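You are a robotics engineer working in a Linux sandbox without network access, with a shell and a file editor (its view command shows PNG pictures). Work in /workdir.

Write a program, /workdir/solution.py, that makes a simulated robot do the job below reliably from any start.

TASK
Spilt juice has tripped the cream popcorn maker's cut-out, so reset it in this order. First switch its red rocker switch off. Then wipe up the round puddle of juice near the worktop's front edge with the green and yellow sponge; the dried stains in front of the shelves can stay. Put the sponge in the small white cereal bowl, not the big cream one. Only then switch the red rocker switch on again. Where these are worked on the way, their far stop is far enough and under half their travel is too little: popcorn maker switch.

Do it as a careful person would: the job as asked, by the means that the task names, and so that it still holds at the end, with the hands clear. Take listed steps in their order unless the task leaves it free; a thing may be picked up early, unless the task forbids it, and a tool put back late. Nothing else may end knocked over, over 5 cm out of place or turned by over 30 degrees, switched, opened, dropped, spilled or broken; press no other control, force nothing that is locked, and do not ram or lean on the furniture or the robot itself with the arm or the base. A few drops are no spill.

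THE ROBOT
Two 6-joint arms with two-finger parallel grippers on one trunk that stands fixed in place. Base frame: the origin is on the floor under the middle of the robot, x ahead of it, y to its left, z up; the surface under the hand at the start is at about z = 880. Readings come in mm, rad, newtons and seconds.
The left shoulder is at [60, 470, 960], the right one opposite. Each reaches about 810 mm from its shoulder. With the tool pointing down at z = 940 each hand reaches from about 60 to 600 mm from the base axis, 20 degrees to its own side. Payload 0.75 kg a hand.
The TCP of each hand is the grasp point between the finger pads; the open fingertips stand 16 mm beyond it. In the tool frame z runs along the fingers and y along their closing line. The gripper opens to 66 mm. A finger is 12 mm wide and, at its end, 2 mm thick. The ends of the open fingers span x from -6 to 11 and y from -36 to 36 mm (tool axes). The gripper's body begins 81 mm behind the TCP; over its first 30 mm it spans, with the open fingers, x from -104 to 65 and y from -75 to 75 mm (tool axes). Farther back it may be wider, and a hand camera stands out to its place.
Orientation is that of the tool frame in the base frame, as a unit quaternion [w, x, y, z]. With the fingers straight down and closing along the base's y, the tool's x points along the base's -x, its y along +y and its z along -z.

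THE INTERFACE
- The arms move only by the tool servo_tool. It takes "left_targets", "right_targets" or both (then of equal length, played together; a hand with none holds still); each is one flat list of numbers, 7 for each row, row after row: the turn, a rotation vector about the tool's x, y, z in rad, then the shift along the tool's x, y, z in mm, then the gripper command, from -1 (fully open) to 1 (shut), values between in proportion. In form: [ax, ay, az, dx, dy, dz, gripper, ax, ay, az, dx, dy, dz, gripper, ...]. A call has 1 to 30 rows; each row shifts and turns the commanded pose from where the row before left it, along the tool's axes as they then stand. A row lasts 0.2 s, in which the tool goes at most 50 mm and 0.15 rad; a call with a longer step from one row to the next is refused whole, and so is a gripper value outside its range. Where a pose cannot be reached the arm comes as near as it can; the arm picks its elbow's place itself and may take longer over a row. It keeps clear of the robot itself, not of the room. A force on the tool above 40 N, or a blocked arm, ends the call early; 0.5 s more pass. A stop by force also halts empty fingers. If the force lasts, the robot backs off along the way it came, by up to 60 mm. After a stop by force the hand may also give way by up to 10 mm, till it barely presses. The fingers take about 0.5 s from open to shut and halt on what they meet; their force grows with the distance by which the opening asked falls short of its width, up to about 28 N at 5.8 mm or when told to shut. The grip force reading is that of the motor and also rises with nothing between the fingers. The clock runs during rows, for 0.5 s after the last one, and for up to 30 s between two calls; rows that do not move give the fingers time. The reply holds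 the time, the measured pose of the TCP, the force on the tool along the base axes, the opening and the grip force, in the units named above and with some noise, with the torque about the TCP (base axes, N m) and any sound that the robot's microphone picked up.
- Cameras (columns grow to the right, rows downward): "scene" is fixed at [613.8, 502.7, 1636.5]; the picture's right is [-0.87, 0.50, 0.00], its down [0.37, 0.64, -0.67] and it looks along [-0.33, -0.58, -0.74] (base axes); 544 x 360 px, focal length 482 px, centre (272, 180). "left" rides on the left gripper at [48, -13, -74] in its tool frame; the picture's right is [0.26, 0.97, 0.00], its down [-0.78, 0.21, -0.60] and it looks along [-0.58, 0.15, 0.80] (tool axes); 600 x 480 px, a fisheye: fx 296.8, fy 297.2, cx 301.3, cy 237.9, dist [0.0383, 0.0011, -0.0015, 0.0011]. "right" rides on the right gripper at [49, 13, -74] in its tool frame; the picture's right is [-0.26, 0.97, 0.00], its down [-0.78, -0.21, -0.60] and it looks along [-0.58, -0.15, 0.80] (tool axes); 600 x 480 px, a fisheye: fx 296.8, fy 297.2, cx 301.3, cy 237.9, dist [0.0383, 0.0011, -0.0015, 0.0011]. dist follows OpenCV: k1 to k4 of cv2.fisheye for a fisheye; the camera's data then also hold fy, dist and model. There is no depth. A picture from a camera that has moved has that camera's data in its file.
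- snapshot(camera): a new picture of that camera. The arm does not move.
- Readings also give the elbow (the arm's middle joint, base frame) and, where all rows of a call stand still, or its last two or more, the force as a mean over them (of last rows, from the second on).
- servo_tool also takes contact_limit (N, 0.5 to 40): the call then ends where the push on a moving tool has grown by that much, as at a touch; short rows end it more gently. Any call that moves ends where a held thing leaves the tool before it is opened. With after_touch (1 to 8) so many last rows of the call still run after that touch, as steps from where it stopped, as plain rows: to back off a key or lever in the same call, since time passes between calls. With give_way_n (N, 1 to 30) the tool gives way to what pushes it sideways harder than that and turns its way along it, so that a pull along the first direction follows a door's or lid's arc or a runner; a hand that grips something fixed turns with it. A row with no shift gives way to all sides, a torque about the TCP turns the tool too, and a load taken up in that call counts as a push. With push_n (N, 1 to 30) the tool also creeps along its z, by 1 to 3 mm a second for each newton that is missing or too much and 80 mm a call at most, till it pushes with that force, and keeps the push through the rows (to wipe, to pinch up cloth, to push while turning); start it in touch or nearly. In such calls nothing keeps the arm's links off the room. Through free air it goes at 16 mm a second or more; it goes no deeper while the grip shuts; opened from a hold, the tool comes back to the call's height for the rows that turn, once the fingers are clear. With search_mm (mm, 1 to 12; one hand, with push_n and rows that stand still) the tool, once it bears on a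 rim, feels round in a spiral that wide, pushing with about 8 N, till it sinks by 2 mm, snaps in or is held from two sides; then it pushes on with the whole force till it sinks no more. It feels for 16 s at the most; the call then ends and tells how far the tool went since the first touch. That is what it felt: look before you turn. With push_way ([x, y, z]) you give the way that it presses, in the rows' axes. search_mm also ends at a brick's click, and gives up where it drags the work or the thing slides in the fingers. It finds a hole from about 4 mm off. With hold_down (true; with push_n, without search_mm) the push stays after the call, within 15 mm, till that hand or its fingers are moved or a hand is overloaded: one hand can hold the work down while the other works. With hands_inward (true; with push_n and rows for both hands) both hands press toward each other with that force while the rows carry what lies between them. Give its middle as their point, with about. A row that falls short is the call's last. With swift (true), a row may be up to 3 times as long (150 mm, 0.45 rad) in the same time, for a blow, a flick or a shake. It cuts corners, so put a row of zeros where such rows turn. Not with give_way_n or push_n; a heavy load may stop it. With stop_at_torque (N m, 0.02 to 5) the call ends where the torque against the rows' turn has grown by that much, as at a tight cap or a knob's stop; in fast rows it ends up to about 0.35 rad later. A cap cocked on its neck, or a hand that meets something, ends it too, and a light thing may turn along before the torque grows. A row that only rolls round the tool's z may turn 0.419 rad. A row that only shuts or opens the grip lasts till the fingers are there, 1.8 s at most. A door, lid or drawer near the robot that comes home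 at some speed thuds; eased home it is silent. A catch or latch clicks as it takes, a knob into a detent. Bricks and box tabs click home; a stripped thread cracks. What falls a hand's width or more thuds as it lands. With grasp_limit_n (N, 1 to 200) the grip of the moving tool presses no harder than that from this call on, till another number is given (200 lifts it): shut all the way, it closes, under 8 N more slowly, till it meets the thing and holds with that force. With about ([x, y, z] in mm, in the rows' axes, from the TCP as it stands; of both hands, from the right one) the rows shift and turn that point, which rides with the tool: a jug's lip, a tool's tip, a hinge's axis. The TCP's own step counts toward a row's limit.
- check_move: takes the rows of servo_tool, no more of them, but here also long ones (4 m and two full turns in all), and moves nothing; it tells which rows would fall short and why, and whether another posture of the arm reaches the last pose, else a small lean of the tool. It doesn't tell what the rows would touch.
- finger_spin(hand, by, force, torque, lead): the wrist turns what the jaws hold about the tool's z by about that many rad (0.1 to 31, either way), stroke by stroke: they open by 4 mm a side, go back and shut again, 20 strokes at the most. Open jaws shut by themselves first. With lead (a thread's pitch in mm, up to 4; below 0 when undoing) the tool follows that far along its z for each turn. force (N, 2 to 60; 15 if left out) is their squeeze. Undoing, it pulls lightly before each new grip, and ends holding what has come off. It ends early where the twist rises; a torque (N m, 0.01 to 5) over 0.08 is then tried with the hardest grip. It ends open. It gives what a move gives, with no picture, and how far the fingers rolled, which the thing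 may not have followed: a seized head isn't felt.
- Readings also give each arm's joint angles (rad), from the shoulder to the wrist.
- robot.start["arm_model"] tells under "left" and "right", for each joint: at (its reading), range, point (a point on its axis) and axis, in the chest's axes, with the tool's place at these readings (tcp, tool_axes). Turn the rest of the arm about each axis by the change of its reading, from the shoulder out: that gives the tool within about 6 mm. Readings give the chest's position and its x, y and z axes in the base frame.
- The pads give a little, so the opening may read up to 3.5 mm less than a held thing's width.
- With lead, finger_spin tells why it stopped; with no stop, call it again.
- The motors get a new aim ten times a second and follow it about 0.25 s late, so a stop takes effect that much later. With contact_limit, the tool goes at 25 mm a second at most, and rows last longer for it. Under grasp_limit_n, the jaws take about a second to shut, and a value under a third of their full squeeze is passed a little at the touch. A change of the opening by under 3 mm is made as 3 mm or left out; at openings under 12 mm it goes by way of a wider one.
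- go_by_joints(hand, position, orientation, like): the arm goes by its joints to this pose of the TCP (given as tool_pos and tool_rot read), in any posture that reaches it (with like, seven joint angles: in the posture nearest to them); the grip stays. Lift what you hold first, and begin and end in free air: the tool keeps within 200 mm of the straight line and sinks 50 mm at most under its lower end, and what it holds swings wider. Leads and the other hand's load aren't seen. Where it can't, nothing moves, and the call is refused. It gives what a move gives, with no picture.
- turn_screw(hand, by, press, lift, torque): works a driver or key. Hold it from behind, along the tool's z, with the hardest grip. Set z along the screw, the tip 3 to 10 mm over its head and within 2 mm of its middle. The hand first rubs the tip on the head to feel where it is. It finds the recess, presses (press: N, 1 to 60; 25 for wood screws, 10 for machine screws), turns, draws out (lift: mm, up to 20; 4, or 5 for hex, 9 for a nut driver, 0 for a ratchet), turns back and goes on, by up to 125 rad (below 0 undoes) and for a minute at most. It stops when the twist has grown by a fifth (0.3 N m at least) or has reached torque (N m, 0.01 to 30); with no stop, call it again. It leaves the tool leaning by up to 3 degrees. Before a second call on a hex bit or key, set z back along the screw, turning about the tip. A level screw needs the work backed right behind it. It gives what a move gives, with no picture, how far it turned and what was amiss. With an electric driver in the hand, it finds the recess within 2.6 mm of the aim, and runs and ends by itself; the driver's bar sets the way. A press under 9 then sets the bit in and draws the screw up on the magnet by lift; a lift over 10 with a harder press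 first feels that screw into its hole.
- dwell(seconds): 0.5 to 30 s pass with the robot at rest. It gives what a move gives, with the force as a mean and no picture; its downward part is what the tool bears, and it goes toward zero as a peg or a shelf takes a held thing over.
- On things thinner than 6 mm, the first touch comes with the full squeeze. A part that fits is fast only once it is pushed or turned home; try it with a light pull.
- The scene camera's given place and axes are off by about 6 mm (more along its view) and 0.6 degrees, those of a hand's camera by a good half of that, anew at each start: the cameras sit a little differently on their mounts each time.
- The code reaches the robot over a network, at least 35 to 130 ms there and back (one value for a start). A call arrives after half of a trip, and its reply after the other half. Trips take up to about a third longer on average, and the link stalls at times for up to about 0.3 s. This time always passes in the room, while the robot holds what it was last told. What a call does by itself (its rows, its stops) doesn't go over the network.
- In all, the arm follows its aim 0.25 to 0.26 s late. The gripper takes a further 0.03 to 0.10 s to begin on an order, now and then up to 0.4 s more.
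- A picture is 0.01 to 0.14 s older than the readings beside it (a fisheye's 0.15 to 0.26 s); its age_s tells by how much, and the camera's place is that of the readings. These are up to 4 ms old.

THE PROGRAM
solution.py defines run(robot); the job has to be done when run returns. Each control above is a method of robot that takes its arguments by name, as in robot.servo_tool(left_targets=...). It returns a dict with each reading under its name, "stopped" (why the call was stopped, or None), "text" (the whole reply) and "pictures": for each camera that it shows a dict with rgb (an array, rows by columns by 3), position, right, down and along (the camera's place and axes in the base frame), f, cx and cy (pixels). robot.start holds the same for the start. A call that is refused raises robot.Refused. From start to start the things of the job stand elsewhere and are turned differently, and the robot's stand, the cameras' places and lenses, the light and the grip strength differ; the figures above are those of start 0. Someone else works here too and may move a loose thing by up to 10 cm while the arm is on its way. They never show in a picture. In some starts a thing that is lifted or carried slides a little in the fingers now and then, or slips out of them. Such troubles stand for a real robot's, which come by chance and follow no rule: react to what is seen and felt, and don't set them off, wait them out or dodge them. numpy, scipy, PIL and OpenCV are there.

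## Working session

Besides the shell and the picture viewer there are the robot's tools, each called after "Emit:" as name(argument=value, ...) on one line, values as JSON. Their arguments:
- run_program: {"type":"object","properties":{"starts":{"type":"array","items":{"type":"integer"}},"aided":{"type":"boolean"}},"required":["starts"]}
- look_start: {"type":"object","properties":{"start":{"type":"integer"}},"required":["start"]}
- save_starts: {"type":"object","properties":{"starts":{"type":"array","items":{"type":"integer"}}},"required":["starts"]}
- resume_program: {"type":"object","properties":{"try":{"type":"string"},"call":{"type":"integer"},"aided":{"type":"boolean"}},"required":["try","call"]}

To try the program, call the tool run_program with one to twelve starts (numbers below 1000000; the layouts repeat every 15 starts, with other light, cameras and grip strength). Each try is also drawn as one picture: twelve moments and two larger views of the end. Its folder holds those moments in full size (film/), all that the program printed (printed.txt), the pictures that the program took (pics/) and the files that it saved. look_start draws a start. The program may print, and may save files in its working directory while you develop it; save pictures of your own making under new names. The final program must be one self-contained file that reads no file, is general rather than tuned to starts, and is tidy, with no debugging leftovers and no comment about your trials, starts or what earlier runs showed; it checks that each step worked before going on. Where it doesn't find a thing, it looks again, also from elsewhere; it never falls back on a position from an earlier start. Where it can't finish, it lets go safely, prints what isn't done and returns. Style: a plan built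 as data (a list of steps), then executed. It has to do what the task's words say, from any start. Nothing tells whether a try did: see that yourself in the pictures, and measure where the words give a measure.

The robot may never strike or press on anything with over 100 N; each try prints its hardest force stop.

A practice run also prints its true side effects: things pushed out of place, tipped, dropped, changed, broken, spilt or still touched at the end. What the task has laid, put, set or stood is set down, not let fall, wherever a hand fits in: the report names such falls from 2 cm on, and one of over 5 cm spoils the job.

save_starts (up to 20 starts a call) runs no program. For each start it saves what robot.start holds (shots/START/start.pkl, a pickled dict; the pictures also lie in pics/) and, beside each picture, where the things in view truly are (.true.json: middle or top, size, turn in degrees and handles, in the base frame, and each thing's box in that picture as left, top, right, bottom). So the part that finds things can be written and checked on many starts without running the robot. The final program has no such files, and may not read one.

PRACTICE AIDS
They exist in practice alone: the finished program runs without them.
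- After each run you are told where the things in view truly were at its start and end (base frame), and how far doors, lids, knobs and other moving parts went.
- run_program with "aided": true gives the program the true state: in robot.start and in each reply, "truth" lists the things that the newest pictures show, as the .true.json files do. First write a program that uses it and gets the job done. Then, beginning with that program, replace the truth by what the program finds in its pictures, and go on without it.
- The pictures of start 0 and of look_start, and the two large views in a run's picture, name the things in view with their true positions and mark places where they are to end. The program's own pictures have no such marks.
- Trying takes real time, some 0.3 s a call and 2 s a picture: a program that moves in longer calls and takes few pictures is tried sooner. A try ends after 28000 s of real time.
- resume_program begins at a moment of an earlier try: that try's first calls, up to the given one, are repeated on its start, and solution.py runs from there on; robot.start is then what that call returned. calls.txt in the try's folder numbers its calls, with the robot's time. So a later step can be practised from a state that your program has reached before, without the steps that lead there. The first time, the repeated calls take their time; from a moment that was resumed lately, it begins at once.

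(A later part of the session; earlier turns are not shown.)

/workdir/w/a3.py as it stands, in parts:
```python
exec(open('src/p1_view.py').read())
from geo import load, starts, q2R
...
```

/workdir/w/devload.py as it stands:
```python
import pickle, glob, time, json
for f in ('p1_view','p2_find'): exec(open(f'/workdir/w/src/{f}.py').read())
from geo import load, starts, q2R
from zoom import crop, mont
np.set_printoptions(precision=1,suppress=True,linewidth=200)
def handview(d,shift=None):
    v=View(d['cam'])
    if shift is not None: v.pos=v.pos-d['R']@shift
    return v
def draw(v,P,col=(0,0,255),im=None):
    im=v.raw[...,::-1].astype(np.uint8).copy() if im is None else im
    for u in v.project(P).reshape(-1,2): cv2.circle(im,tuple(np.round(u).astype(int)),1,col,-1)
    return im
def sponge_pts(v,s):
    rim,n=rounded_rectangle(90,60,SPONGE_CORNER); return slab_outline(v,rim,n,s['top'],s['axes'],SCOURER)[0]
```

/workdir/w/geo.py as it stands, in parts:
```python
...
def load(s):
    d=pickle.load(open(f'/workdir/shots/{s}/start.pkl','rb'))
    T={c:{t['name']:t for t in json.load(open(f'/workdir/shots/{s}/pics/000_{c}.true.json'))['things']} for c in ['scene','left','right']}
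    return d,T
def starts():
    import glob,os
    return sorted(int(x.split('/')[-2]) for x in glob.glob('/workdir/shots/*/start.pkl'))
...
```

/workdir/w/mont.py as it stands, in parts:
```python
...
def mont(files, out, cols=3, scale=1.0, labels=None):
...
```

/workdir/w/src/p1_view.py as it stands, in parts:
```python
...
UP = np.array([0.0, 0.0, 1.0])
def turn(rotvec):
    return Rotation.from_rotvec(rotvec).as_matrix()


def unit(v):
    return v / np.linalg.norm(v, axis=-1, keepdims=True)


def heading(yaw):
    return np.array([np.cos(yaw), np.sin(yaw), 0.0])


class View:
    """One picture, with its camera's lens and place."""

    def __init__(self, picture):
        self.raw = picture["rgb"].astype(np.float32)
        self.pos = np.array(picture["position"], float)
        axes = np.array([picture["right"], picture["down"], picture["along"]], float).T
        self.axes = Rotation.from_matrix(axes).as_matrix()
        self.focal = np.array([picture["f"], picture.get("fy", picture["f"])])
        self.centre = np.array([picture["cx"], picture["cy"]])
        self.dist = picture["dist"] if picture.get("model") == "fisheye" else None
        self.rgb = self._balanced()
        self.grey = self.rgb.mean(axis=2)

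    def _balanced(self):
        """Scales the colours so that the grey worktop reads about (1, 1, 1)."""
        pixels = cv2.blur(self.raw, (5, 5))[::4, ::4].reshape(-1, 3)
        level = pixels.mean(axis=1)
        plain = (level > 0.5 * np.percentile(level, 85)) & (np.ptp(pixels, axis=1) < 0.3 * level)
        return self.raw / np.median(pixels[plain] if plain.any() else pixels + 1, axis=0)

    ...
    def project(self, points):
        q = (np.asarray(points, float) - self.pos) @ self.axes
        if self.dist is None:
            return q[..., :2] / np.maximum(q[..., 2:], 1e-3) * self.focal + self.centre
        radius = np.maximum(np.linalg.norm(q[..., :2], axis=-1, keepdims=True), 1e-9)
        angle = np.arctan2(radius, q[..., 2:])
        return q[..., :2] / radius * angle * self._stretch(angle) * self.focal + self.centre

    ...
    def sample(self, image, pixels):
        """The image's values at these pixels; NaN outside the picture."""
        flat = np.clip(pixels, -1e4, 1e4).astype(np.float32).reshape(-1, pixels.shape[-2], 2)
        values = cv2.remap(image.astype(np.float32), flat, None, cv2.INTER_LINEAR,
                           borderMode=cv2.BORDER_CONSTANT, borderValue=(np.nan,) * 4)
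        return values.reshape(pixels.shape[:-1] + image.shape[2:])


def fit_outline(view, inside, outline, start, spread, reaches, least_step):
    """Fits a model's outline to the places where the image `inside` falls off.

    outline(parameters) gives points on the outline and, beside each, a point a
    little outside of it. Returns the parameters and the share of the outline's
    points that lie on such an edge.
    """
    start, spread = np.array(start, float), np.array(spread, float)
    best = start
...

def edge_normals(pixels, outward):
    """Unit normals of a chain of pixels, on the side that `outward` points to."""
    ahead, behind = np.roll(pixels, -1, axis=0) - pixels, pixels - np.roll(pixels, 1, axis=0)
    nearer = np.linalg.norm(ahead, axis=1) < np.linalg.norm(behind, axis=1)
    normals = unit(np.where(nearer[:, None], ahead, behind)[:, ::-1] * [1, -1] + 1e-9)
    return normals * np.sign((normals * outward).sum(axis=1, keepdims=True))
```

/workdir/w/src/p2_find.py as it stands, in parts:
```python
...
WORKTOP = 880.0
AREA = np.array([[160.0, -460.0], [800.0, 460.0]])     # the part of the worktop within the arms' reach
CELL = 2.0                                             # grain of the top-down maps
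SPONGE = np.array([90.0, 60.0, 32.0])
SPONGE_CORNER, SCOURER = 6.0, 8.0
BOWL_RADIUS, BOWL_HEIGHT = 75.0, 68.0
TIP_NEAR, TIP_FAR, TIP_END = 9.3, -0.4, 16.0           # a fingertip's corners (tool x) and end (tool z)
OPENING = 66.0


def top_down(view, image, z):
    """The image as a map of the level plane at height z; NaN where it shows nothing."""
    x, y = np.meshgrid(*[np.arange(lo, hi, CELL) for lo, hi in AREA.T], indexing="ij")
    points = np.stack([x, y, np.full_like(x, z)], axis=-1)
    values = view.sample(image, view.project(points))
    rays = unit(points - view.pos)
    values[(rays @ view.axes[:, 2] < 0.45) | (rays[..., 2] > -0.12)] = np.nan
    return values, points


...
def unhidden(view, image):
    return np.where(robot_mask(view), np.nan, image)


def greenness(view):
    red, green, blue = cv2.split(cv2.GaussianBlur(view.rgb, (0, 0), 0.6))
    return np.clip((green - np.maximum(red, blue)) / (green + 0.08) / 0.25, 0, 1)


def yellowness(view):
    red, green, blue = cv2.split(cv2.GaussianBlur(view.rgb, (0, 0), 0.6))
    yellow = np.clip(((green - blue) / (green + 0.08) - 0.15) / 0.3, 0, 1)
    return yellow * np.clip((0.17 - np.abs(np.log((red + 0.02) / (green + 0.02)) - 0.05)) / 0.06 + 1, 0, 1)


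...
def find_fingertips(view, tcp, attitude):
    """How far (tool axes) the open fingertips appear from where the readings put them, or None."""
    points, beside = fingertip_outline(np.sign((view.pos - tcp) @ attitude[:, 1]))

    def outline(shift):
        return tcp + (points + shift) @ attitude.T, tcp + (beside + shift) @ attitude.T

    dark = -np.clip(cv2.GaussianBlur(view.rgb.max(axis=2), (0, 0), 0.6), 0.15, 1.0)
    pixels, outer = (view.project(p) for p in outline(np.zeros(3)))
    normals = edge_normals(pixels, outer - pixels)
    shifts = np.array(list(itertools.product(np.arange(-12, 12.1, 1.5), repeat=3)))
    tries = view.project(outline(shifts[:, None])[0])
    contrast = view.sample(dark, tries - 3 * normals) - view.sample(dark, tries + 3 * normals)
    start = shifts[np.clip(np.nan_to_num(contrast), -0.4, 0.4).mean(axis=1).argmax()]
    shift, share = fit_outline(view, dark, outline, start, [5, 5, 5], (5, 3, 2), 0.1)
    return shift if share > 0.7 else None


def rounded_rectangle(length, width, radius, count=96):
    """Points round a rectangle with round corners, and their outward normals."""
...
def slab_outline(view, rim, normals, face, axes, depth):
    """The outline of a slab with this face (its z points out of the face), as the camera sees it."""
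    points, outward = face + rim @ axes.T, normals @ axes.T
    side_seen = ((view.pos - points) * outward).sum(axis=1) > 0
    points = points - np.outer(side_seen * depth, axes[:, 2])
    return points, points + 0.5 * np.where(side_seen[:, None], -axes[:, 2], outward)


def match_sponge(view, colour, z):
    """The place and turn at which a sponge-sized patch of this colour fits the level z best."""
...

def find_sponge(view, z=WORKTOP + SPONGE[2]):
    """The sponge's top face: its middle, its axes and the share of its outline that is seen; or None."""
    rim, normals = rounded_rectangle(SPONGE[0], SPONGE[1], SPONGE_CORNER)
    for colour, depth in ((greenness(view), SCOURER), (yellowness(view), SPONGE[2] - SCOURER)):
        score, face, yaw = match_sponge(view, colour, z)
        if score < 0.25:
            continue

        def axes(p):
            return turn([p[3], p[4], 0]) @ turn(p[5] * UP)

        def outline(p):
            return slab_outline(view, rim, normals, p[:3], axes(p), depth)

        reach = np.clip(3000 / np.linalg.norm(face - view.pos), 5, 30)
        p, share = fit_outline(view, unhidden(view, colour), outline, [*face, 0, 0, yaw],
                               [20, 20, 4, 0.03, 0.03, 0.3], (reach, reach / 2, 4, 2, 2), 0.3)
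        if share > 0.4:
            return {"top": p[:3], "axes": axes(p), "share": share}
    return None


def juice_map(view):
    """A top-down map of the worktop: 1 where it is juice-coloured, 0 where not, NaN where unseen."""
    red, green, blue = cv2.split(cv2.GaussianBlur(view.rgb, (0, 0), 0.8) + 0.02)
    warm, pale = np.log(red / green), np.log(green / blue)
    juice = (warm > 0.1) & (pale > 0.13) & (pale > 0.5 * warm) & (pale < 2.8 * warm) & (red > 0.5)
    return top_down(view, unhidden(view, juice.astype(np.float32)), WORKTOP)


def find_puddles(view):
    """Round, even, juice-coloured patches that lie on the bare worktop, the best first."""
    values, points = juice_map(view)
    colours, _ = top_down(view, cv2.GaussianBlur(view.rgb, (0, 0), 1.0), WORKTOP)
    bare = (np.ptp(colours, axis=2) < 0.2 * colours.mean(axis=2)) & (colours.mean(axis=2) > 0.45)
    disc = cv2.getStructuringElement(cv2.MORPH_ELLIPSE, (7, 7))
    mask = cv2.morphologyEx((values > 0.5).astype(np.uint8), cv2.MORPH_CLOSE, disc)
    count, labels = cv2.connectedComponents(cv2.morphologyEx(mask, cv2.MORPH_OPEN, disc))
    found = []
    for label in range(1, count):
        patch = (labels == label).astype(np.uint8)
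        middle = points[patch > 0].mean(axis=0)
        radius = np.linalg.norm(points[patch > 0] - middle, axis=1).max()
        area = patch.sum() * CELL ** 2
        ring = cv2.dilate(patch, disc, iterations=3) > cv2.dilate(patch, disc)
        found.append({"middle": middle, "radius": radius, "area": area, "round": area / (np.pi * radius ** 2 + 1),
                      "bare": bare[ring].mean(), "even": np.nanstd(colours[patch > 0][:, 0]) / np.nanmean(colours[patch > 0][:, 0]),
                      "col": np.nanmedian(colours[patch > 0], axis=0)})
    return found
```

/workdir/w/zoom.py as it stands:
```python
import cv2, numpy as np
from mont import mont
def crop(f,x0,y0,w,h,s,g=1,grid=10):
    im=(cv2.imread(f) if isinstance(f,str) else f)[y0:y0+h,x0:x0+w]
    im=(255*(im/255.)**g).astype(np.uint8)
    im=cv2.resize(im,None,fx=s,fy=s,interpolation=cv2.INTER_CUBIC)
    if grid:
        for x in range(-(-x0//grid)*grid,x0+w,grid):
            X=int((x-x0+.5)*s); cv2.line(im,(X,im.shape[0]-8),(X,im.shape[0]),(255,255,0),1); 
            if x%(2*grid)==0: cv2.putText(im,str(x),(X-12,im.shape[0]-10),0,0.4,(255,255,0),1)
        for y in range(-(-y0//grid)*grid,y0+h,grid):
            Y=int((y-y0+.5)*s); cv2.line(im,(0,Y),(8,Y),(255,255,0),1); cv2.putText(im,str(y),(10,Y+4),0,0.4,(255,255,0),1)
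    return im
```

```bash
cd /workdir/w; python3 - <<'E'
s=open('src/p2_find.py').read()
s=s[:s.index('def juice_map')]
s+='''def juice_map(view):
    """A top-down map of the worktop: 1 where it is juice-coloured, 0 where not, NaN where unseen."""
    red, green, blue = cv2.split(cv2.GaussianBlur(view.rgb, (0, 0), 0.8) + 0.02)
    warm, pale = np.log(red / green), np.log(green / blue)
    juice = (warm > 0.1) & (pale > 0.13) & (pale > 0.5 * warm) & (pale < 2.8 * warm) & (red > 0.5)
    return top_down(view, unhidden(view, juice.astype(np.float32)), WORKTOP)


def find_puddle(view):
    """The fullest round, even, bright patch of juice colour on the bare worktop, or None."""
    juice, points = juice_map(view)
    colours, _ = top_down(view, cv2.GaussianBlur(view.rgb, (0, 0), 1.0), WORKTOP)
    bare = (np.ptp(colours, axis=2) < 0.2 * colours.mean(axis=2)) & (colours.mean(axis=2) > 0.45)
    disc = cv2.getStructuringElement(cv2.MORPH_ELLIPSE, (7, 7))
    mask = cv2.morphologyEx((juice > 0.5).astype(np.uint8), cv2.MORPH_CLOSE, disc)
    count, labels = cv2.connectedComponents(cv2.morphologyEx(mask, cv2.MORPH_OPEN, disc))
    found = []
    for label in range(1, count):
        patch = (labels == label).astype(np.uint8)
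        ring = cv2.dilate(patch, disc, iterations=3) > cv2.dilate(patch, disc)
        spots, red = points[patch > 0], colours[patch > 0][:, 0]
        area = len(spots) * CELL ** 2
        if not 1200 < area < 8000 or np.nanmedian(red) < 0.85 or np.nanstd(red) > 0.1 * np.nanmean(red):
            continue
        radius = np.linalg.norm(spots - spots.mean(axis=0), axis=1).max()
        roundness = area / (np.pi * radius ** 2)
        if roundness > 0.5 and bare[ring].mean() > 0.6:
            found.append({"middle": spots.mean(axis=0), "radius": radius, "score": area * roundness,
                          "whole": bare[ring].mean() > 0.95})
    return max(found, key=lambda f: f["score"], default=None)


def whiteness(view):
    """1 where the picture is bright, colourless and free of the worktop's speckle."""
    level = cv2.GaussianBlur(view.grey, (0, 0), 0.7)
    grain = cv2.medianBlur(np.abs(level - cv2.medianBlur(level, 5)), 5)
    grain = cv2.GaussianBlur(grain, (0, 0), 2)
    smooth = cv2.GaussianBlur(view.rgb, (0, 0), 1.5)
    colourless = np.ptp(smooth, axis=2) < 0.14 * smooth.mean(axis=2)
    return np.clip((smooth.mean(axis=2) - 0.9) / 0.3, 0, 1) * colourless


def find_bowl(view):
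    """The middle of the small white bowl's rim and the share of the rim that is seen; or None."""
    z = WORKTOP + BOWL_HEIGHT
    white, points = top_down(view, unhidden(view, whiteness(view) - 0.4), z)
    level, _ = top_down(view, unhidden(view, view.grey), z)
    level = cv2.GaussianBlur(level, (0, 0), 1.0)
    slope = np.nan_to_num(np.gradient(level))
    slope = slope / (np.linalg.norm(slope, axis=0) + 0.02)
    u, v = np.meshgrid(*[np.arange(-48, 49) * CELL] * 2, indexing="ij")
    radius = np.hypot(u, v) + 1e-6
    inner = (radius < BOWL_RADIUS - 5) / (radius < BOWL_RADIUS - 5).sum()
    ring = np.exp(-0.5 * ((radius - BOWL_RADIUS) / 3) ** 2)
    ring /= ring.sum()
    score = (cv2.filter2D(np.nan_to_num(white), -1, inner) - 1.5 * cv2.filter2D(slope[0], -1, ring * u / radius)
             - 1.5 * cv2.filter2D(slope[1], -1, ring * v / radius))
    at = np.unravel_index(score.argmax(), score.shape)
    circle = np.array([heading(a) for a in np.linspace(0, 2 * np.pi, 90, endpoint=False)])

    def outline(p):
        outward = circle @ turn([p[3], p[4], 0]).T
        return p[:3] + BOWL_RADIUS * outward, p[:3] + (BOWL_RADIUS + 0.5) * outward

    reach = np.clip(2500 / np.linalg.norm(points[at] - view.pos), 3, 16)
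    p, share = fit_outline(view, unhidden(view, view.grey), outline, [*points[at], 0, 0],
                           [20, 20, 3, 0.02, 0.02], (reach, reach / 2, 2, 2), 0.05)
    return {"rim": p[:3], "share": share, "score": score[at]}
'''
open('src/p2_find.py','w').write(s)
E
cat > a7.py <<'E'
from devload import *
ims=[];lab=[]
for s in starts():
    d,T=load(s); tb=next(T[c]['cereal bowl'] for c in T if 'cereal bowl' in T[c]); out=[]
    for cam in ('scene','left'):
        v=View(d['pictures'][cam]); b=find_bowl(v); e=b['rim']-[*tb['centre'][:2],948]
        out.append('%s %4.0f %4.0f %3.0f sh %.2f sc %.2f'%(cam[0],*e,b['share'],b['score']))
        if cam=='scene' and (np.hypot(*e[:2])>22 or b['share']<.75):
            ims.append(draw(v,b['rim']+75*np.array([heading(a) for a in np.linspace(0,6.28,60)]))); lab.append(s)
    print(s,*out,sep=' | ')
if ims: mont(ims[:9],'m1.png',3,0.9,lab)
E
python3 a7.py
```

```text
0 | s    1 -531   0 sh 0.28 sc 0.60 | l  -10   -2  -5 sh 1.00 sc 1.45
2 | s    6   12   4 sh 1.00 sc 1.47 | l   -8  -13 -10 sh 1.00 sc 1.37
3 | s    3   -7  12 sh 1.00 sc 1.26 | l   -7    4  -2 sh 1.00 sc 1.47
4 | s   -6   12   3 sh 0.99 sc 1.44 | l    7   -5  10 sh 1.00 sc 1.12
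5 | s    4   -8  -2 sh 1.00 sc 1.51 | l   19    2   0 sh 0.24 sc 0.42
6 | s   -8   10   5 sh 1.00 sc 1.50 | l  359  323   0 sh 0.53 sc 0.32
7 | s    2    0   2 sh 1.00 sc 1.47 | l    6  -27  16 sh 1.00 sc 1.19
8 | s   -6   -0   7 sh 1.00 sc 1.51 | l   -5  -11   5 sh 1.00 sc 1.44
9 | s    5    3   0 sh 1.00 sc 1.48 | l  -20  -17  -3 sh 1.00 sc 1.43
10 | s   -7  -12  20 sh 0.99 sc 1.30 | l    3  -12  -1 sh 1.00 sc 1.38
11 | s   -7   -8  -5 sh 1.00 sc 1.53 | l  -16  -10  -5 sh 1.00 sc 1.13
12 | s   -6  -23  11 sh 1.00 sc 1.52 | l  -18    1 -13 sh 1.00 sc 1.27
14 | s    2  -10  13 sh 1.00 sc 1.33 | l  -16   -5 -35 sh 0.66 sc 0.89
15 | s   -2   -4   8 sh 1.00 sc 1.41 | l  -11   -3 -12 sh 0.74 sc 1.16
16 | s    8   -2  21 sh 1.00 sc 1.10 | l    2   12  -0 sh 0.81 sc 1.10
17 | s  -17    5   2 sh 1.00 sc 1.53 | l   -4  -13 -16 sh 1.00 sc 1.24
18 | s   -0  -15   3 sh 0.91 sc 0.95 | l   -5    5   9 sh 1.00 sc 1.01
19 | s    3    6   2 sh 1.00 sc 1.40 | l    5   -6   7 sh 1.00 sc 1.26
20 | s   -1   -3  11 sh 1.00 sc 1.37 | l  -10    2   4 sh 1.00 sc 1.29
21 | s   -2  -14   0 sh 1.00 sc 1.56 | l   -8  -10  -6 sh 0.91 sc 1.11
22 | s   -4   -4  12 sh 1.00 sc 1.47 | l    3  -26  18 sh 1.00 sc 1.19
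23 | s   -5   -3   1 sh 1.00 sc 1.45 | l   -2   -6   3 sh 1.00 sc 1.51
24 | s   -1   -3   1 sh 0.99 sc 1.41 | l  -12  -21  -7 sh 1.00 sc 1.39
25 | s   -3  -19  -0 sh 0.98 sc 1.18 | l   -2  -15   0 sh 1.00 sc 1.41
26 | s    7    2   6 sh 1.00 sc 1.28 | l  -18   -9  -5 sh 0.88 sc 1.09
27 | s   -3    5  18 sh 1.00 sc 1.30 | l  -16    4 -19 sh 1.00 sc 1.11
29 | s  -17   -2  18 sh 0.92 sc 1.19 | l    6    5   6 sh 1.00 sc 1.09
30 | s    4    3   4 sh 1.00 sc 1.31 | l   -8   -2  -7 sh 1.00 sc 1.37
31 | s   -1   13  16 sh 1.00 sc 1.46 | l   -1    9   2 sh 0.81 sc 1.02
32 | s   -6    2   2 sh 1.00 sc 1.45 | l   -4  -11 -13 sh 1.00 sc 1.32
33 | s  -19  -13  15 sh 0.99 sc 1.43 | l   -1    1   3 sh 1.00 sc 1.32
34 | s  -38  -27  25 sh 1.00 sc 1.62 | l   -2   -4  10 sh 1.00 sc 1.15
35 | s   10    6   5 sh 1.00 sc 1.44 | l   16   10  -0 sh 0.27 sc 0.34
36 | s   -6    9   1 sh 1.00 sc 1.55 | l  -68  160  14 sh 0.58 sc 0.47
38 | s   15   14   7 sh 1.00 sc 1.38 | l   -8   -7   0 sh 1.00 sc 1.65
39 | s  -23    4  12 sh 1.00 sc 1.44 | l  -12  -12  -6 sh 1.00 sc 1.50
40 | s   12    3   5 sh 1.00 sc 1.45 | l    5  -14   1 sh 1.00 sc 1.38
41 | s   -4   10  -0 sh 1.00 sc 1.52 | l  -15   -5 -10 sh 0.86 sc 0.99
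42 | s    8    7  28 sh 1.00 sc 1.27 | l  -18    0 -15 sh 1.00 sc 1.27
44 | s   -9   -9  21 sh 0.98 sc 1.22 | l    2    7   6 sh 1.00 sc 1.08
45 | s   -1    6  -4 sh 1.00 sc 1.52 | l   -4   -4  -7 sh 0.73 sc 1.21
46 | s   -1    3   0 sh 1.00 sc 1.43 | l    1   10  -4 sh 0.78 sc 0.90
47 | s    2   -4   3 sh 1.00 sc 1.48 | l  -11  -11 -10 sh 1.00 sc 1.37
48 | s   -6   -6  31 sh 1.00 sc 1.19 | l   -1    0  -1 sh 0.84 sc 1.24
49 | s    0    5  10 sh 0.99 sc 1.12 | l    8  -13  15 sh 1.00 sc 1.12
50 | s   -9   17  12 sh 0.79 sc 1.00 | l   -4    5   2 sh 1.00 sc 1.42
51 | s   11   -2  14 sh 1.00 sc 1.31 | l  -12  -13  -6 sh 0.88 sc 1.11
52 | s    5   -2   2 sh 1.00 sc 1.42 | l    4  -28  14 sh 1.00 sc 1.14
53 | s  -22   -9  18 sh 1.00 sc 1.59 | l   -1   -2  -3 sh 1.00 sc 1.61
54 | s    6    8  -2 sh 1.00 sc 1.51 | l  -17  -22  -6 sh 1.00 sc 1.44
55 | s   -4   -4  14 sh 1.00 sc 1.27 | l    3  -13  -4 sh 1.00 sc 1.49
56 | s   -6  -18   8 sh 0.99 sc 1.22 | l  -20   -5  -6 sh 0.87 sc 1.01
57 | s    6    3   1 sh 1.00 sc 1.50 | l  -12    4 -22 sh 1.00 sc 1.03
59 | s   -1   -6   7 sh 0.92 sc 1.13 | l  -32   25  -0 sh 0.44 sc 0.56
60 | s    2   18   4 sh 1.00 sc 1.53 | l  -10   -4  -7 sh 1.00 sc 1.36
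62 | s    6    3  15 sh 1.00 sc 1.21 | l  -12  -10  -5 sh 1.00 sc 1.47
```

```bash
cd /workdir/w; python3 - <<'E'
s=open('src/p1_view.py').read()
s=s.replace('''    """One picture, with its camera's lens and place."""

    def __init__(self, picture):
''','''    """One picture, with its camera's lens and place.

    The camera may truly be turned about `hinge` by some `doubt` radians.
    """

    def __init__(self, picture):
''')
s=s.replace('''        self.rgb = self._balanced()
''','''        self.hinge, self.doubt = self.pos, 0.003
        self.rgb = self._balanced()
''')
i=s.index('def fit_outline'); j=s.index('def edge_normals')
s=s[:i]+'''def fit_outline(view, parts, start, spread, reaches, doubt=None):
    """Fits a model's outlines, and the camera's lean, to the edges in the picture.

    Each part is (image, least step, outline): the image falls off across that
    outline, and outline(parameters) gives points on it and, beside each, a point
    a little outside. Returns the parameters, the turn that takes the base frame
    to what the camera makes of it, and the share of each outline that lies on an edge.
    """
    start = np.r_[start, 0.0, 0.0]
    spread = np.r_[spread, [view.doubt if doubt is None else doubt] * 2]

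    def pixels_of(outline, p):
        lean = turn([p[-2], p[-1], 0])
        return [view.project(view.hinge + (points - view.hinge) @ lean.T) for points in outline(p[:-2])]

    def misfits(p):
        return [((pixels_of(outline, p)[0] - edges) * normals).sum(axis=1) for outline, edges, normals in found]

    def cost(p):
        off = np.nan_to_num(np.concatenate(misfits(p))) / slack
        return np.r_[0.5 * np.sign(off) * np.sqrt(np.log1p(off ** 2)), (p - start) / spread]

    best = start
    for reach in reaches:
        found, slack = [], max(0.7, reach / 3)
        for image, least_step, outline in parts:
            pixels, beside = pixels_of(outline, best)
            normals = edge_normals(pixels, beside - pixels)
            found.append((outline, nearest_edges(view, image, pixels, normals, reach, least_step), normals))
        best = least_squares(cost, best, x_scale=spread, max_nfev=25).x
    return best[:-2], turn([best[-2], best[-1], 0]), [float(np.mean(np.abs(m) < 1.5)) for m in misfits(best)]


def nearest_edges(view, image, pixels, normals, reach, least_step):
    """Where the image falls off most within `reach` along each normal; NaN where it doesn't."""
    offsets = np.arange(-reach - 1.5, reach + 1.6, 0.25)
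    profile = view.sample(image, pixels[:, None] + normals[:, None] * offsets[:, None])
    fall, offsets = np.nan_to_num(profile[:, :-12] - profile[:, 12:]), offsets[6:-6]
    top, peak = fall.max(axis=1), offsets[fall.argmax(axis=1)]
    weight = np.maximum(fall - 0.6 * top[:, None], 1e-9) * (np.abs(offsets - peak[:, None]) < 2.5)
    shift = np.where(top > least_step, weight @ offsets / weight.sum(axis=1), np.nan)
    return pixels + normals * shift[:, None]


'''+s[j:]
open('src/p1_view.py','w').write(s)

s=open('src/p2_find.py').read()
s=s.replace('''    shift, share = fit_outline(view, dark, outline, start, [5, 5, 5], (5, 3, 2), 0.1)
''','''    shift, _, (share,) = fit_outline(view, [(dark, 0.1, outline)], start, [5, 5, 5], (5, 3, 2), doubt=1e-4)
''')
i=s.index('def find_sponge'); j=s.index('def juice_map')
s=s[:i]+'''def find_sponge(view):
    """The sponge lying flat, either side up: its top's middle, its yaw and the camera's lean; or None."""
    rim, normals = rounded_rectangle(SPONGE[0], SPONGE[1], SPONGE_CORNER)
    red, green, blue = cv2.split(cv2.GaussianBlur(view.rgb, (0, 0), 0.7))
    for colour, tint, depth in ((greenness(view), green - red, SCOURER),
                                (yellowness(view), red - blue, SPONGE[2] - SCOURER)):
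        score, top, yaw = match_sponge(view, colour, WORKTOP + SPONGE[2])
        if score < 0.25:
            continue

        def outline(p):
            return slab_outline(view, rim, normals, p[:3], turn(p[3] * UP), depth)

        reach = np.clip(3000 / np.linalg.norm(top - view.pos), 5, 30)
        p, lean, (share,) = fit_outline(view, [(unhidden(view, tint), 0.05, outline)], [*top, yaw],
                                        [30, 30, 3, 0.3], (reach, reach / 2, 4, 2, 2))
        if share > 0.45:
            return {"top": p[:3], "yaw": p[3], "lean": lean, "share": share}
    return None


'''+s[j:]
i=s.index('def whiteness'); 
s=s[:i]+'''def whiteness(view):
    smooth = cv2.GaussianBlur(view.rgb, (0, 0), 1.5)
    colourless = np.ptp(smooth, axis=2) < 0.14 * smooth.mean(axis=2)
    burnt_out = cv2.GaussianBlur(view.raw, (0, 0), 1.5).min(axis=2) > 244
    return np.maximum(np.clip((smooth.mean(axis=2) - 0.9) / 0.3, 0, 1) * colourless, burnt_out)


def find_bowl(view):
    """The middle of the small white bowl's rim and the share of the rim that is seen; or None."""
    z = WORKTOP + BOWL_HEIGHT
    white, points = top_down(view, unhidden(view, whiteness(view) - 0.4), z)
    grey = unhidden(view, np.where(np.ptp(view.rgb, axis=2) > 0.3 * view.grey + 0.05, np.nan, view.grey))
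    slope = np.nan_to_num(np.gradient(cv2.GaussianBlur(top_down(view, grey, z)[0], (5, 5), 1.0)))
    slope = slope / (np.linalg.norm(slope, axis=0) + 0.02)
    u, v = np.meshgrid(*[np.arange(-48, 49) * CELL] * 2, indexing="ij")
    radius = np.hypot(u, v) + 1e-6
    inner = (radius < BOWL_RADIUS - 5) / (radius < BOWL_RADIUS - 5).sum()
    ring = np.exp(-0.5 * ((radius - BOWL_RADIUS) / 3) ** 2)
    ring *= 1.5 / ring.sum()
    score = (cv2.filter2D(np.nan_to_num(white), -1, inner) - cv2.filter2D(slope[0], -1, ring * u / radius)
             - cv2.filter2D(slope[1], -1, ring * v / radius))
    guess = points[np.unravel_index(score.argmax(), score.shape)]
    circle = np.array([heading(a) for a in np.linspace(0, 2 * np.pi, 90, endpoint=False)])

    def outline(p):
        return p[:3] + p[3] * circle, p[:3] + (p[3] + 0.5) * circle

    reach = np.clip(2500 / np.linalg.norm(guess - view.pos), 3, 16)
    p, _, (share,) = fit_outline(view, [(grey, 0.04, outline)], [*guess, BOWL_RADIUS], [30, 30, 2, 1],
                                 (reach, reach / 2, 2, 2))
    return {"rim": p[:3], "share": share, "score": score.max(), "radius": p[3]}


def rocker_axes(yaw, tilt):
    """Up along the rocker's face, across it and out of it; the switch is pressed along `yaw`."""
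    return turn(yaw * UP) @ turn([0, tilt, 0]) @ np.array([[0, 0, -1], [0, 1, 0], [1, 0, 0]], float)


def red_patches(view):
    """Rocker-sized red patches at about the switch's height: where each would be, the likeliest first."""
    red, green, blue = cv2.split(cv2.GaussianBlur(view.rgb, (0, 0), 0.7))
    mask = ((red > 1.8 * green) & (red > 1.8 * blue) & (red > 0.25)).astype(np.uint8)
    found = []
    for contour in cv2.findContours(cv2.morphologyEx(mask, cv2.MORPH_CLOSE, np.ones((3, 3))),
                                    cv2.RETR_EXTERNAL, cv2.CHAIN_APPROX_NONE)[0]:
        rays = view.rays(contour[:, 0])
        ray = unit(rays.mean(axis=0))
        width = np.ptp(rays @ unit(np.cross(ray, UP)))
        if len(contour) < 12 or width < 1e-3:
            continue
        place = view.pos + ray * ROCKER[1] / width
        if ray[2] < -0.45:
            level = view.pos + ray * (WORKTOP + SWITCH_HEIGHT - view.pos[2]) / ray[2]
            misfit = abs(np.log(np.linalg.norm(level - view.pos) * width / ROCKER[1])) / 0.45
            place = level
        else:
            misfit = abs(place[2] - WORKTOP - SWITCH_HEIGHT) / (15 + 0.15 * ROCKER[1] / width)
        if misfit < 1 and np.all(place[:2] > AREA[0]) and np.all(place[:2] < AREA[1]):
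            found.append((misfit, place))
    return [place for _, place in sorted(found, key=lambda f: f[0])]


def find_switch(view, yaw=0.0):
    """The rocker's pivot, the yaw along which it is pressed and its tilt (above 0: on); or None."""
    red, green, _ = cv2.split(cv2.GaussianBlur(view.rgb, (0, 0), 0.5))
    bezel_rim, rocker_rim = rounded_rectangle(*BEZEL[:2], 3.0, 48), rounded_rectangle(*ROCKER[:2], 1.5, 48)

    def bezel(p):
        axes = turn(p[5] * heading(p[3])) @ rocker_axes(p[3], 0)
        return slab_outline(view, *bezel_rim, p[:3] + BEZEL[3] * axes[:, 2], axes, BEZEL[2])

    def rocker(p):
        axes = turn(p[5] * heading(p[3])) @ rocker_axes(p[3], p[4])
        depth = ROCKER[2] - BEZEL[3] - rocker_rim[0][:, 0] * np.tan(p[4])
        return slab_outline(view, *rocker_rim, p[:3] + ROCKER[2] * axes[:, 2], axes, depth)

    for place in red_patches(view):
        pivot = place + ROCKER[2] * heading(yaw)
        reach = np.clip(1000 / np.linalg.norm(pivot - view.pos), 3, 8)
        parts = [(-np.log(np.maximum(red, green) + 0.25), 0.15, bezel), (red - green, 0.12, rocker)]
        p, lean, shares = fit_outline(view, parts, [*pivot, yaw, 0, 0], [20, 20, 6, 0.25, 0.3, 0.02],
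                                      (reach, reach / 2, 2, 2))
        if min(shares) > 0.5:
            return {"pivot": p[:3], "yaw": p[3], "tilt": p[4], "lean": lean, "share": min(shares)}
    return None
'''
s=s.replace('''OPENING = 66.0
''','''OPENING = 66.0
SWITCH_HEIGHT = 51.0
ROCKER = np.array([26.5, 17.0, 7.0])                   # length, width, and its face's distance from the pivot
BEZEL = np.array([33.0, 23.5, 4.0, 1.0])               # length, width, depth, and its face's distance from the pivot
''')
open('src/p2_find.py','w').write(s)
s=open('devload.py').read()
s=s.replace("    return v\n","    v.hinge=d['p']; v.doubt=0.06\n    return v\n")
s=s[:s.index('def sponge_pts')]
open('devload.py','w').write(s)
E
cat > a8.py <<'E'
from devload import *
D='/workdir/runs/003_start0/'
sh=np.array([0,-1.35,2.5]); ims=[]
lean=lambda L:np.degrees(Rotation.from_matrix(L).as_rotvec())[:2]
for t in ('open0','sw130','sw70','sw40','sw20','off130','off70','off40','off20','sp140','sp90','sp60','sp45'):
    d=pickle.load(open(D+t+'.pkl','rb')); v=handview(d,sh); t0=time.time(); s=find_switch(v)
    print(t,red_patches(v), s and (s['pivot'],np.degrees([s['yaw'],s['tilt']]),lean(s['lean']),round(s['share'],2)),round(time.time()-t0,1))
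    if t[:2] in ('sp','op'):
        s=find_sponge(v); print('    sponge',s['top'],np.degrees(s['yaw']).round(1),lean(s['lean']),s['share'])
E
python3 a8.py
```

```text
open0 [array([578. , -97.6, 931. ])] (array([ 555.4, -101. ,  936.1]), array([2.5, 7.7]), array([ 0.3, -2.7]), 0.79) 0.1
    sponge [ 428.  -175.6  914.3] 26.9 [-3.4 -2.2] 1.0
sw130 [array([534.1, -99.1, 950. ]), array([488.3,  82.4, 963.4])] (array([565.1, -95.1, 947.3]), array([2. , 4.7]), array([-4.2,  1.1]), 0.88) 0.1
sw70 [array([542. , -99.9, 942.3])] (array([567.9, -97.7, 940. ]), array([4.5, 6.2]), array([-4.4,  0.3]), 0.81) 0.1
sw40 [array([ 547.4, -100.8,  939.8])] (array([569.7, -99.3, 938.5]), array([4.8, 3.9]), array([-4.4,  0.1]), 0.85) 0.1
sw20 [array([ 547.2, -100.8,  937. ])] (array([ 568.4, -100.5,  936.6]), array([4.6, 0.5]), array([-4.5, -0.1]), 0.96) 0.1
off130 [array([539.1, -96.5, 948.3]), array([468.7,  61.5, 969.8])] (array([570.6, -92.7, 946.1]), array([ 1. , 10.4]), array([-3.6,  1.4]), 0.77) 0.1
off70 [array([548. , -97.4, 942.2])] (array([571.2, -95.3, 940.4]), array([1.4, 7.8]), array([-4. ,  0.8]), 0.77) 0.1
off40 [array([553.2, -97.9, 937.8])] (array([572. , -96.4, 937.1]), array([1.9, 4.2]), array([-4.1,  0.4]), 0.75) 0.1
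off20 [array([555.4, -98.3, 935.6])] (array([572.1, -97.5, 933.4]), array([ 2.1, -2. ]), array([-4.2, -3.6]), 1.0) 0.1
sp140 [array([ 569.7, -103.9,  931. ])] (array([ 570.2, -100.8,  929.1]), array([  4.5, -16.7]), array([-1.7, -1.2]), 0.67) 0.1
    sponge [ 428.2 -194.7  915.9] 28.4 [-2.5 -2.5] 0.6354166666666666
sp90 [array([ 534.4, -116.8,  945.1])] (array([ 558.4, -103. ,  942.2]), array([-3.4, -7. ]), array([-3.4,  0.3]), 0.77) 0.1
    sponge [ 432.9 -186.7  915.8] 27.4 [-6.   0.9] 0.84375
sp60 [array([ 530.1, -114.9,  942.5]), array([547.4, 104.5, 952.1])] (array([567.8, -94. , 937.7]), array([  2.6, -10.2]), array([-5.1, -0. ]), 0.73) 0.2
    sponge [ 429.7 -188.5  915.8] 28.0 [-4.9 -0.1] 0.9375
sp45 [array([620.5, 220.7, 927.5]), array([ 534.4, -110.8,  937.9])] (array([567.4, -93.6, 935.5]), array([ 1.7, -8.7]), array([-4.7, -0.7]), 0.73) 0.2
    sponge [ 428.7 -188.7  915.2] 28.1 [-4.5 -0.6] 1.0
```

```bash
cd /workdir/w; cat > a9.py <<'E'
from devload import *
np.set_printoptions(precision=2)
D='/workdir/runs/003_start0/'
sh=np.array([0,-1.35,2.5]); ims=[]
def marks(v):
    r,g,b=cv2.split(v.rgb)
    red=((r>2.0*g)&(r>2.0*b)&(r>.35)).astype(np.uint8)
    n,l,st,ce=cv2.connectedComponentsWithStats(red); k=1+np.argmax(st[1:,4])
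    hull=cv2.convexHull(np.argwhere(l==k)[:,::-1]); m=np.zeros_like(red); cv2.fillConvexPoly(m,hull,1); m2=cv2.erode(m,np.ones((3,3)))
    w=((g>0.6*r)&(m2>0)).astype(np.uint8); n,l2,st2,ce2=cv2.connectedComponentsWithStats(w); o=np.argsort(-st2[1:,4])[:2]+1
    return ce2[o]
V=[]
for t in ('sw130','sw70','sw40','sw20','off130','off70','off40','off20','sp60','sp45'):
    d=pickle.load(open(D+t+'.pkl','rb')); v=handview(d,sh); red,green,_=cv2.split(cv2.GaussianBlur(v.rgb,(0,0),0.5))
    V.append(dict(t=t,v=v,m=marks(v),im=[-np.maximum(red,green)**.5,red-green]))
names='bl bw bd bf bz rl rw rf mo mi yaw'.split(); g0=np.array([33,23.5,4,1,0,26.5,17,7,7.2,7.2,0]); gs=np.array([3,3,2,2,1,3,3,.3,2,2,.01])
x0=np.r_[g0,np.zeros(6),np.zeros(3*len(V))]; sg=np.r_[gs,np.ones(6)*.1,np.ones(3*len(V))*2]
def model(x,i):
    bl,bw,bd,bf,bz,rl,rw,rf,mo,mi,yaw=x[:11]; w=V[i]; v=w['v']; on=w['t'][:2]=='sw'
    E=turn(x[11:14] if w['t'][:2]!='sp' else x[14:17]); piv=(np.array([575,-110,931.]) if on else np.array([578,-107,931.]))+x[17+3*i:20+3*i]
    yaw+=0 if on else -0.02; tilt=np.radians(12 if on else -12)
    B=rocker_axes(yaw,0); K=rocker_axes(yaw,tilt); br=rounded_rectangle(bl,bw,3,48); rr=rounded_rectangle(rl,rw,1.5,48)
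    class Q: pos=v.hinge+(v.pos-v.hinge)@E
    o=[slab_outline(Q,*br,piv+bf*B[:,2]+bz*UP,B,bd),slab_outline(Q,*rr,piv+rf*K[:,2],K,rf-bf-rr[0][:,0]*np.tan(tilt))]
    pr=lambda P:v.project(v.hinge+(P-v.hinge)@E.T)
    return [(pr(a),pr(b)) for a,b in o],pr(piv+rf*K[:,2]+np.outer([-mo,mi],K[:,0]))
x=x0.copy()
x=least_squares(lambda x:np.r_[np.concatenate([(model(x,i)[1]-V[i]['m']).ravel() for i in range(len(V))])*3,(x-x0)/sg*np.r_[np.ones(11)*10,np.ones(len(x)-11)]],x,x_scale=sg).x
for reach in (4,3,2,2):
    for i,w in enumerate(V):
        w['e']=[]
        for (a,b),im in zip(model(x,i)[0],w['im']):
            n=edge_normals(a,b-a); w['e'].append((nearest_edges(w['v'],im,a,n,reach,.08),n))
    def res(x,i):
        o,m=model(x,i); return np.nan_to_num(np.concatenate([((a-e)*n).sum(1) for (a,b),(e,n) in zip(o,V[i]['e'])]+[3*(m-V[i]['m']).ravel()]))
    x=least_squares(lambda x:np.r_[np.concatenate([np.arctan(res(x,i)) for i in range(len(V))]),(x-x0)/sg],x,x_scale=sg,max_nfev=12).x
print(dict(zip(names,x[:11].round(2).tolist())),np.degrees(x[11:17])); print(x[17:].reshape(-1,3).T); print([round(float(res(x,i).std()),2) for i in range(len(V))])
for i in (0,3,4,7,8,9):
    o_,m=model(x,i); u=np.r_[o_[0][0],o_[1][0],m]; v=V[i]['v']; o=(u.mean(0)-50).astype(int); im=crop(v.raw[...,::-1].astype(np.uint8),*o,100,100,4.5,1,0)
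    for q in u: cv2.circle(im,tuple(((q-o+.5)*4.5).astype(int)),1,(255,255,0),-1)
    ims.append(im)
mont(ims,'m1.png',3)
E
time python3 a9.py
```

```text
{'bl': 32.59, 'bw': 24.6, 'bd': 5.81, 'bf': 2.48, 'bz': -0.28, 'rl': 27.65, 'rw': 17.86, 'rf': 7.09, 'mo': 7.64, 'mi': 7.32, 'yaw': -0.02} [-5.14 -3.86  6.98 -3.96 -1.7   5.26]
[[-1.98 -0.46  1.26  0.34 -0.53 -0.29 -0.03  0.29  0.78  0.92]
 [-1.88  1.81  3.29  4.53 -2.11  1.37  3.24  4.15  1.17  1.5 ]
 [-0.43  0.35  1.52  1.59 -1.25  0.98  1.    1.53 -0.68 -0.49]]
[0.29, 0.3, 0.33, 0.47, 0.33, 0.32, 0.33, 0.38, 0.84, 0.84]
real	0m9.473s
user	0m13.817s
sys	0m0.068s
```

View /workdir/w/m1.png

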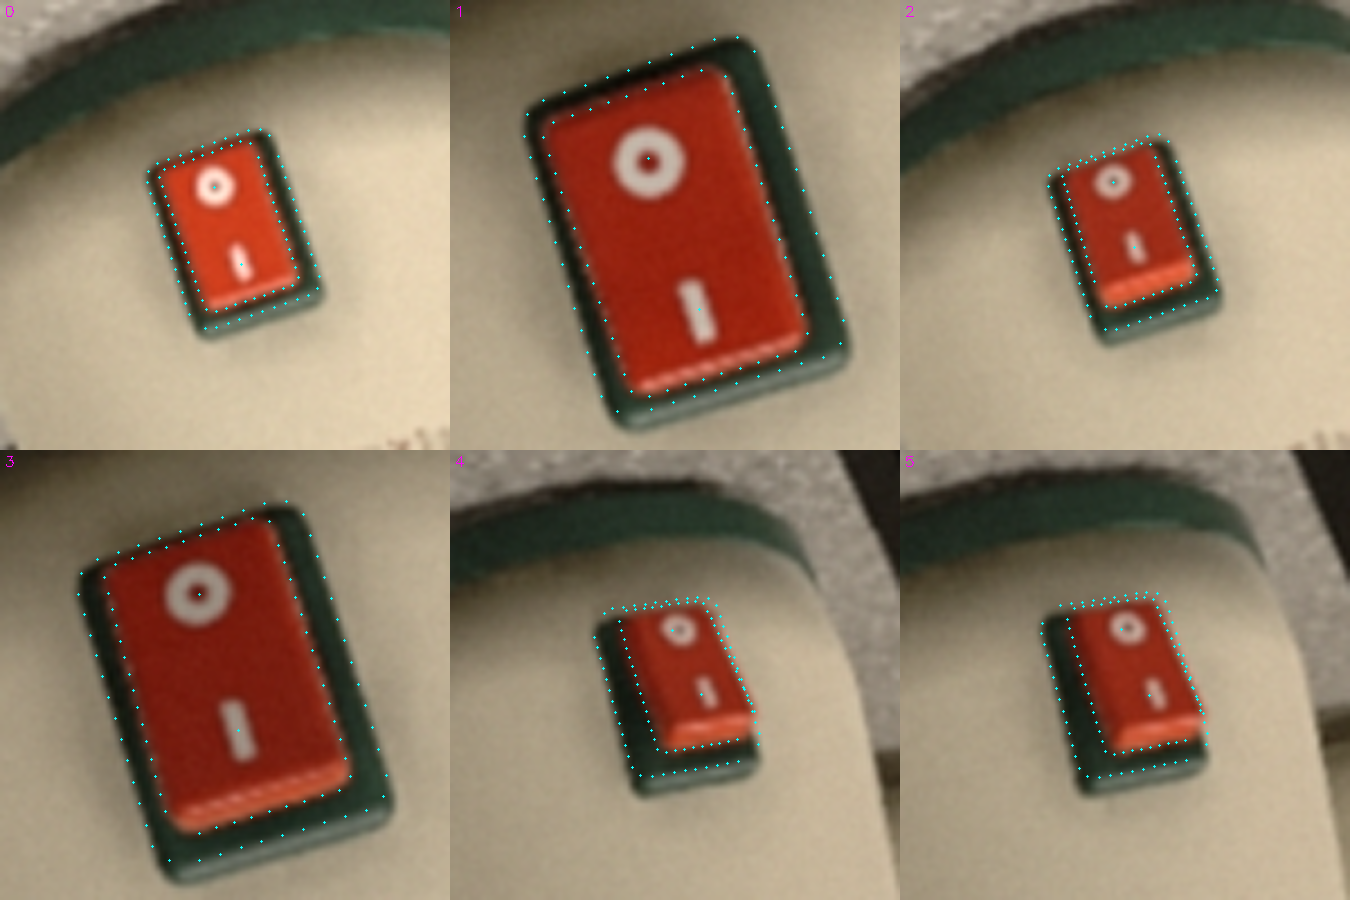

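```bash
cd /workdir/w; sed -i 's/im=\[-np.maximum(red,green)\*\*.5,red-green\]/im=[-red,red-green]/; s/g0=np.array(\[33,23.5,4,1,0/g0=np.array([34,24,6,2,0/' a9.py; python3 a9.py | head -1
python3 - <<'E'
s=open('src/p1_view.py').read()
i=s.index('def fit_outline'); j=s.index('def nearest_edges')
s=s[:i]+'''def fit_outline(view, parts, start, spread, reaches, spots=None):
    """Fits a model's outlines, and the camera's lean, to the edges in the picture.

    Each part is (image, least step, outline): the image falls off across that
    outline, and outline(parameters) gives points on it and, beside each, a point
    a little outside. `spots` is (pixels, points(parameters)) for marks already found.
    Returns the parameters, the turn that takes the base frame to what the camera
    makes of it, and the share of each outline that lies on an edge.
    """
    start, spread = np.r_[start, 0.0, 0.0], np.r_[spread, view.doubt, view.doubt]

    def pixels_of(model, p):
        return view.project(view.hinge + (np.array(model(p[:-2])) - view.hinge) @ turn([p[-2], p[-1], 0]).T)

    def misfits(p):
        return [((pixels_of(outline, p)[0] - edges) * normals).sum(axis=1) for outline, edges, normals in found]

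    def cost(p):
        off = np.nan_to_num(np.concatenate([[0.0], *misfits(p)])) / slack
        marks = 2 * (pixels_of(spots[1], p) - spots[0]).ravel() if spots else []
        return np.r_[0.5 * np.sign(off) * np.sqrt(np.log1p(off ** 2)), marks, (p - start) / spread]

    best = start
    for reach in reaches:
        found, slack = [], max(0.7, reach / 3)
        for image, least_step, outline in parts if reach else []:
            pixels, beside = pixels_of(outline, best)
            normals = edge_normals(pixels, beside - pixels)
            found.append((outline, nearest_edges(view, image, pixels, normals, reach, least_step), normals))
        best = least_squares(cost, best, x_scale=spread, max_nfev=25).x
    return best[:-2], turn([best[-2], best[-1], 0]), [float(np.mean(np.abs(m) < 1.5)) for m in misfits(best)]


'''+s[j:]
open('src/p1_view.py','w').write(s)
s=open('src/p2_find.py').read()
s=s.replace(", (5, 3, 2), doubt=1e-4)",", (5, 3, 2))")
i=s.index('def red_patches')
s=s[:i]+'''def red_patches(view):
    """Rocker-sized red patches at about the switch's height, the likeliest first: (place, contour)."""
    red, green, blue = cv2.split(cv2.GaussianBlur(view.rgb, (0, 0), 0.7))
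    mask = ((red > 1.8 * green) & (red > 1.8 * blue) & (red > 0.25)).astype(np.uint8)
    found = []
    for contour in cv2.findContours(cv2.morphologyEx(mask, cv2.MORPH_CLOSE, np.ones((3, 3))),
                                    cv2.RETR_EXTERNAL, cv2.CHAIN_APPROX_NONE)[0]:
        rays = view.rays(contour[:, 0])
        ray = unit(rays.mean(axis=0))
        width = np.ptp(rays @ unit(np.cross(ray, UP)))
        if len(contour) < 12 or width < 1e-3:
            continue
        distance = 1.15 * ROCKER[1] / width
        if ray[2] < -0.45:
            by_size, distance = distance, (WORKTOP + SWITCH_HEIGHT - view.pos[2]) / ray[2]
            misfit = abs(np.log(by_size / distance)) / 0.5
        else:
            misfit = abs(view.pos[2] + ray[2] * distance - WORKTOP - SWITCH_HEIGHT) / (15 + 0.15 * distance)
        place = view.pos + ray * distance
        if misfit < 1 and np.all(place[:2] > AREA[0]) and np.all(place[:2] < AREA[1]):
            found.append((misfit, place, contour))
    return [(place, contour) for _, place, contour in sorted(found, key=lambda f: f[0])]


def rocker_marks(view, contour):
    """The pixels of the white O (below) and I (above) on a red patch, or None."""
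    face = cv2.fillConvexPoly(np.zeros(view.grey.shape, np.uint8), cv2.convexHull(contour), 1)
    face = cv2.erode(face, np.ones((3, 3))) > 0
    blue = cv2.GaussianBlur(view.rgb[..., 2], (0, 0), 0.6)
    if face.sum() < 60:
        return None
    dull, bright = np.percentile(blue[face], [40, 98])
    count, _, stats, middles = cv2.connectedComponentsWithStats((face & (blue > 0.6 * dull + 0.4 * bright)).astype(np.uint8))
    compact = [i for i in range(1, count) if stats[i, 2] < 2.0 * stats[i, 3] and stats[i, 4] > 0.01 * face.sum()]
    marks = middles[sorted(compact, key=lambda i: -stats[i, 4])[:2]]
    return marks[np.argsort(view.rays(marks)[:, 2])] if len(marks) == 2 else None


def find_switch(view, yaw=0.0):
    """From close by: the rocker's pivot, the yaw along which it is pressed and its tilt (above 0: on); or None."""
    red, green, _ = cv2.split(cv2.GaussianBlur(view.rgb, (0, 0), 0.5))
    bezel_rim, rocker_rim = rounded_rectangle(*BEZEL[:2], 3.0, 48), rounded_rectangle(*ROCKER[:2], 1.5, 48)

    def bezel(p):
        axes = rocker_axes(p[3], 0)
        return slab_outline(view, *bezel_rim, p[:3] + BEZEL[3] * axes[:, 2], axes, BEZEL[2])

    def rocker(p):
        axes = rocker_axes(p[3], p[4])
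        depth = ROCKER[2] - BEZEL[3] - rocker_rim[0][:, 0] * np.tan(p[4])
        return slab_outline(view, *rocker_rim, p[:3] + ROCKER[2] * axes[:, 2], axes, depth)

    def marks(p):
        return p[:3] + np.array([[-MARK, 0, ROCKER[2]], [MARK, 0, ROCKER[2]]]) @ rocker_axes(p[3], p[4]).T

    for place, contour in red_patches(view):
        pixels = rocker_marks(view, contour)
        if pixels is None:
            continue
        fits = []
        for tilt in (-ROCKER_TILT, ROCKER_TILT):
            start = [*(place + ROCKER[2] * heading(yaw))[:2], WORKTOP + SWITCH_HEIGHT, yaw, tilt]
            fits.append(fit_outline(view, [(-red, 0.12, bezel), (red - green, 0.12, rocker)], start,
                                    [30, 30, 2, 0.25, 0.15], (0, 5, 3, 2, 2), (pixels, marks)))
        p, lean, shares = max(fits, key=lambda f: sum(f[2]))
        if min(shares) > 0.55:
            return {"pivot": p[:3], "yaw": p[3], "tilt": p[4], "lean": lean, "share": min(shares)}
    return None
'''
s=s.replace("ROCKER = np.array([26.5, 17.0, 7.0]) ","ROCKER_TILT, MARK = np.radians(12), 7.5                # tilt at either stop; the O's and I's distance from the middle\nROCKER = np.array([27.7, 17.9, 7.0]) ").replace("[33.0, 23.5, 4.0, 1.0]","[33.5, 24.2, 6.0, 2.4]")
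open('src/p2_find.py','w').write(s)
E
sed -i 's/red_patches(v),/len(red_patches(v)),/' a8.py; python3 a8.py | grep -v sponge
```

```text
{'bl': 34.8, 'bw': 24.57, 'bd': 8.15, 'bf': 3.41, 'bz': 1.0, 'rl': 27.76, 'rw': 17.9, 'rf': 7.35, 'mo': 7.62, 'mi': 7.29, 'yaw': -0.01} [-5.08 -3.74  7.02 -3.61 -1.89  5.33]
open0 1 (array([556.7, -99.3, 931.8]), array([2.4, 2.6]), array([-0.1, -3. ]), 0.75) 0.1
sw130 2 (array([565.8, -94.1, 931.9]), array([4.5, 0.4]), array([-4.5, -4.8]), 0.88) 0.2
sw70 1 (array([570.2, -97.1, 932.6]), array([6.1, 2.5]), array([-4.9, -4.5]), 1.0) 0.2
sw40 1 (array([572.9, -98.9, 933.4]), array([6.8, 3.9]), array([-5. , -4.7]), 1.0) 0.2
sw20 1 (array([ 573.5, -100.4,  934.6]), array([7.4, 2.6]), array([-5.2, -2.7]), 1.0) 0.2
off130 2 (array([573.4, -91.4, 931. ]), array([  4.4, -10.6]), array([-4. , -3.9]), 0.83) 0.2
off70 1 (array([575.2, -94.7, 931.8]), array([  1.8, -12.6]), array([-4.5, -4.3]), 0.83) 0.2
off40 1 (array([576.7, -96.2, 932.2]), array([  2.3, -13. ]), array([-4.6, -3.8]), 0.88) 0.2
off20 1 (array([576.7, -97.3, 931.8]), array([  4. , -11.7]), array([-4.9, -5.1]), 0.96) 0.2
sp140 1 None 0.0
sp90 1 (array([572.9, -94. , 930.3]), array([ -5.2, -10.2]), array([-3.9, -0.6]), 0.71) 0.2
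sp60 2 (array([570. , -93.1, 930.6]), array([-4.3, -9.9]), array([-3.6, -1.6]), 0.75) 0.2
sp45 2 (array([569.8, -92.8, 930.7]), array([ -4.4, -12.2]), array([-3.1, -1.3]), 0.75) 0.2
```

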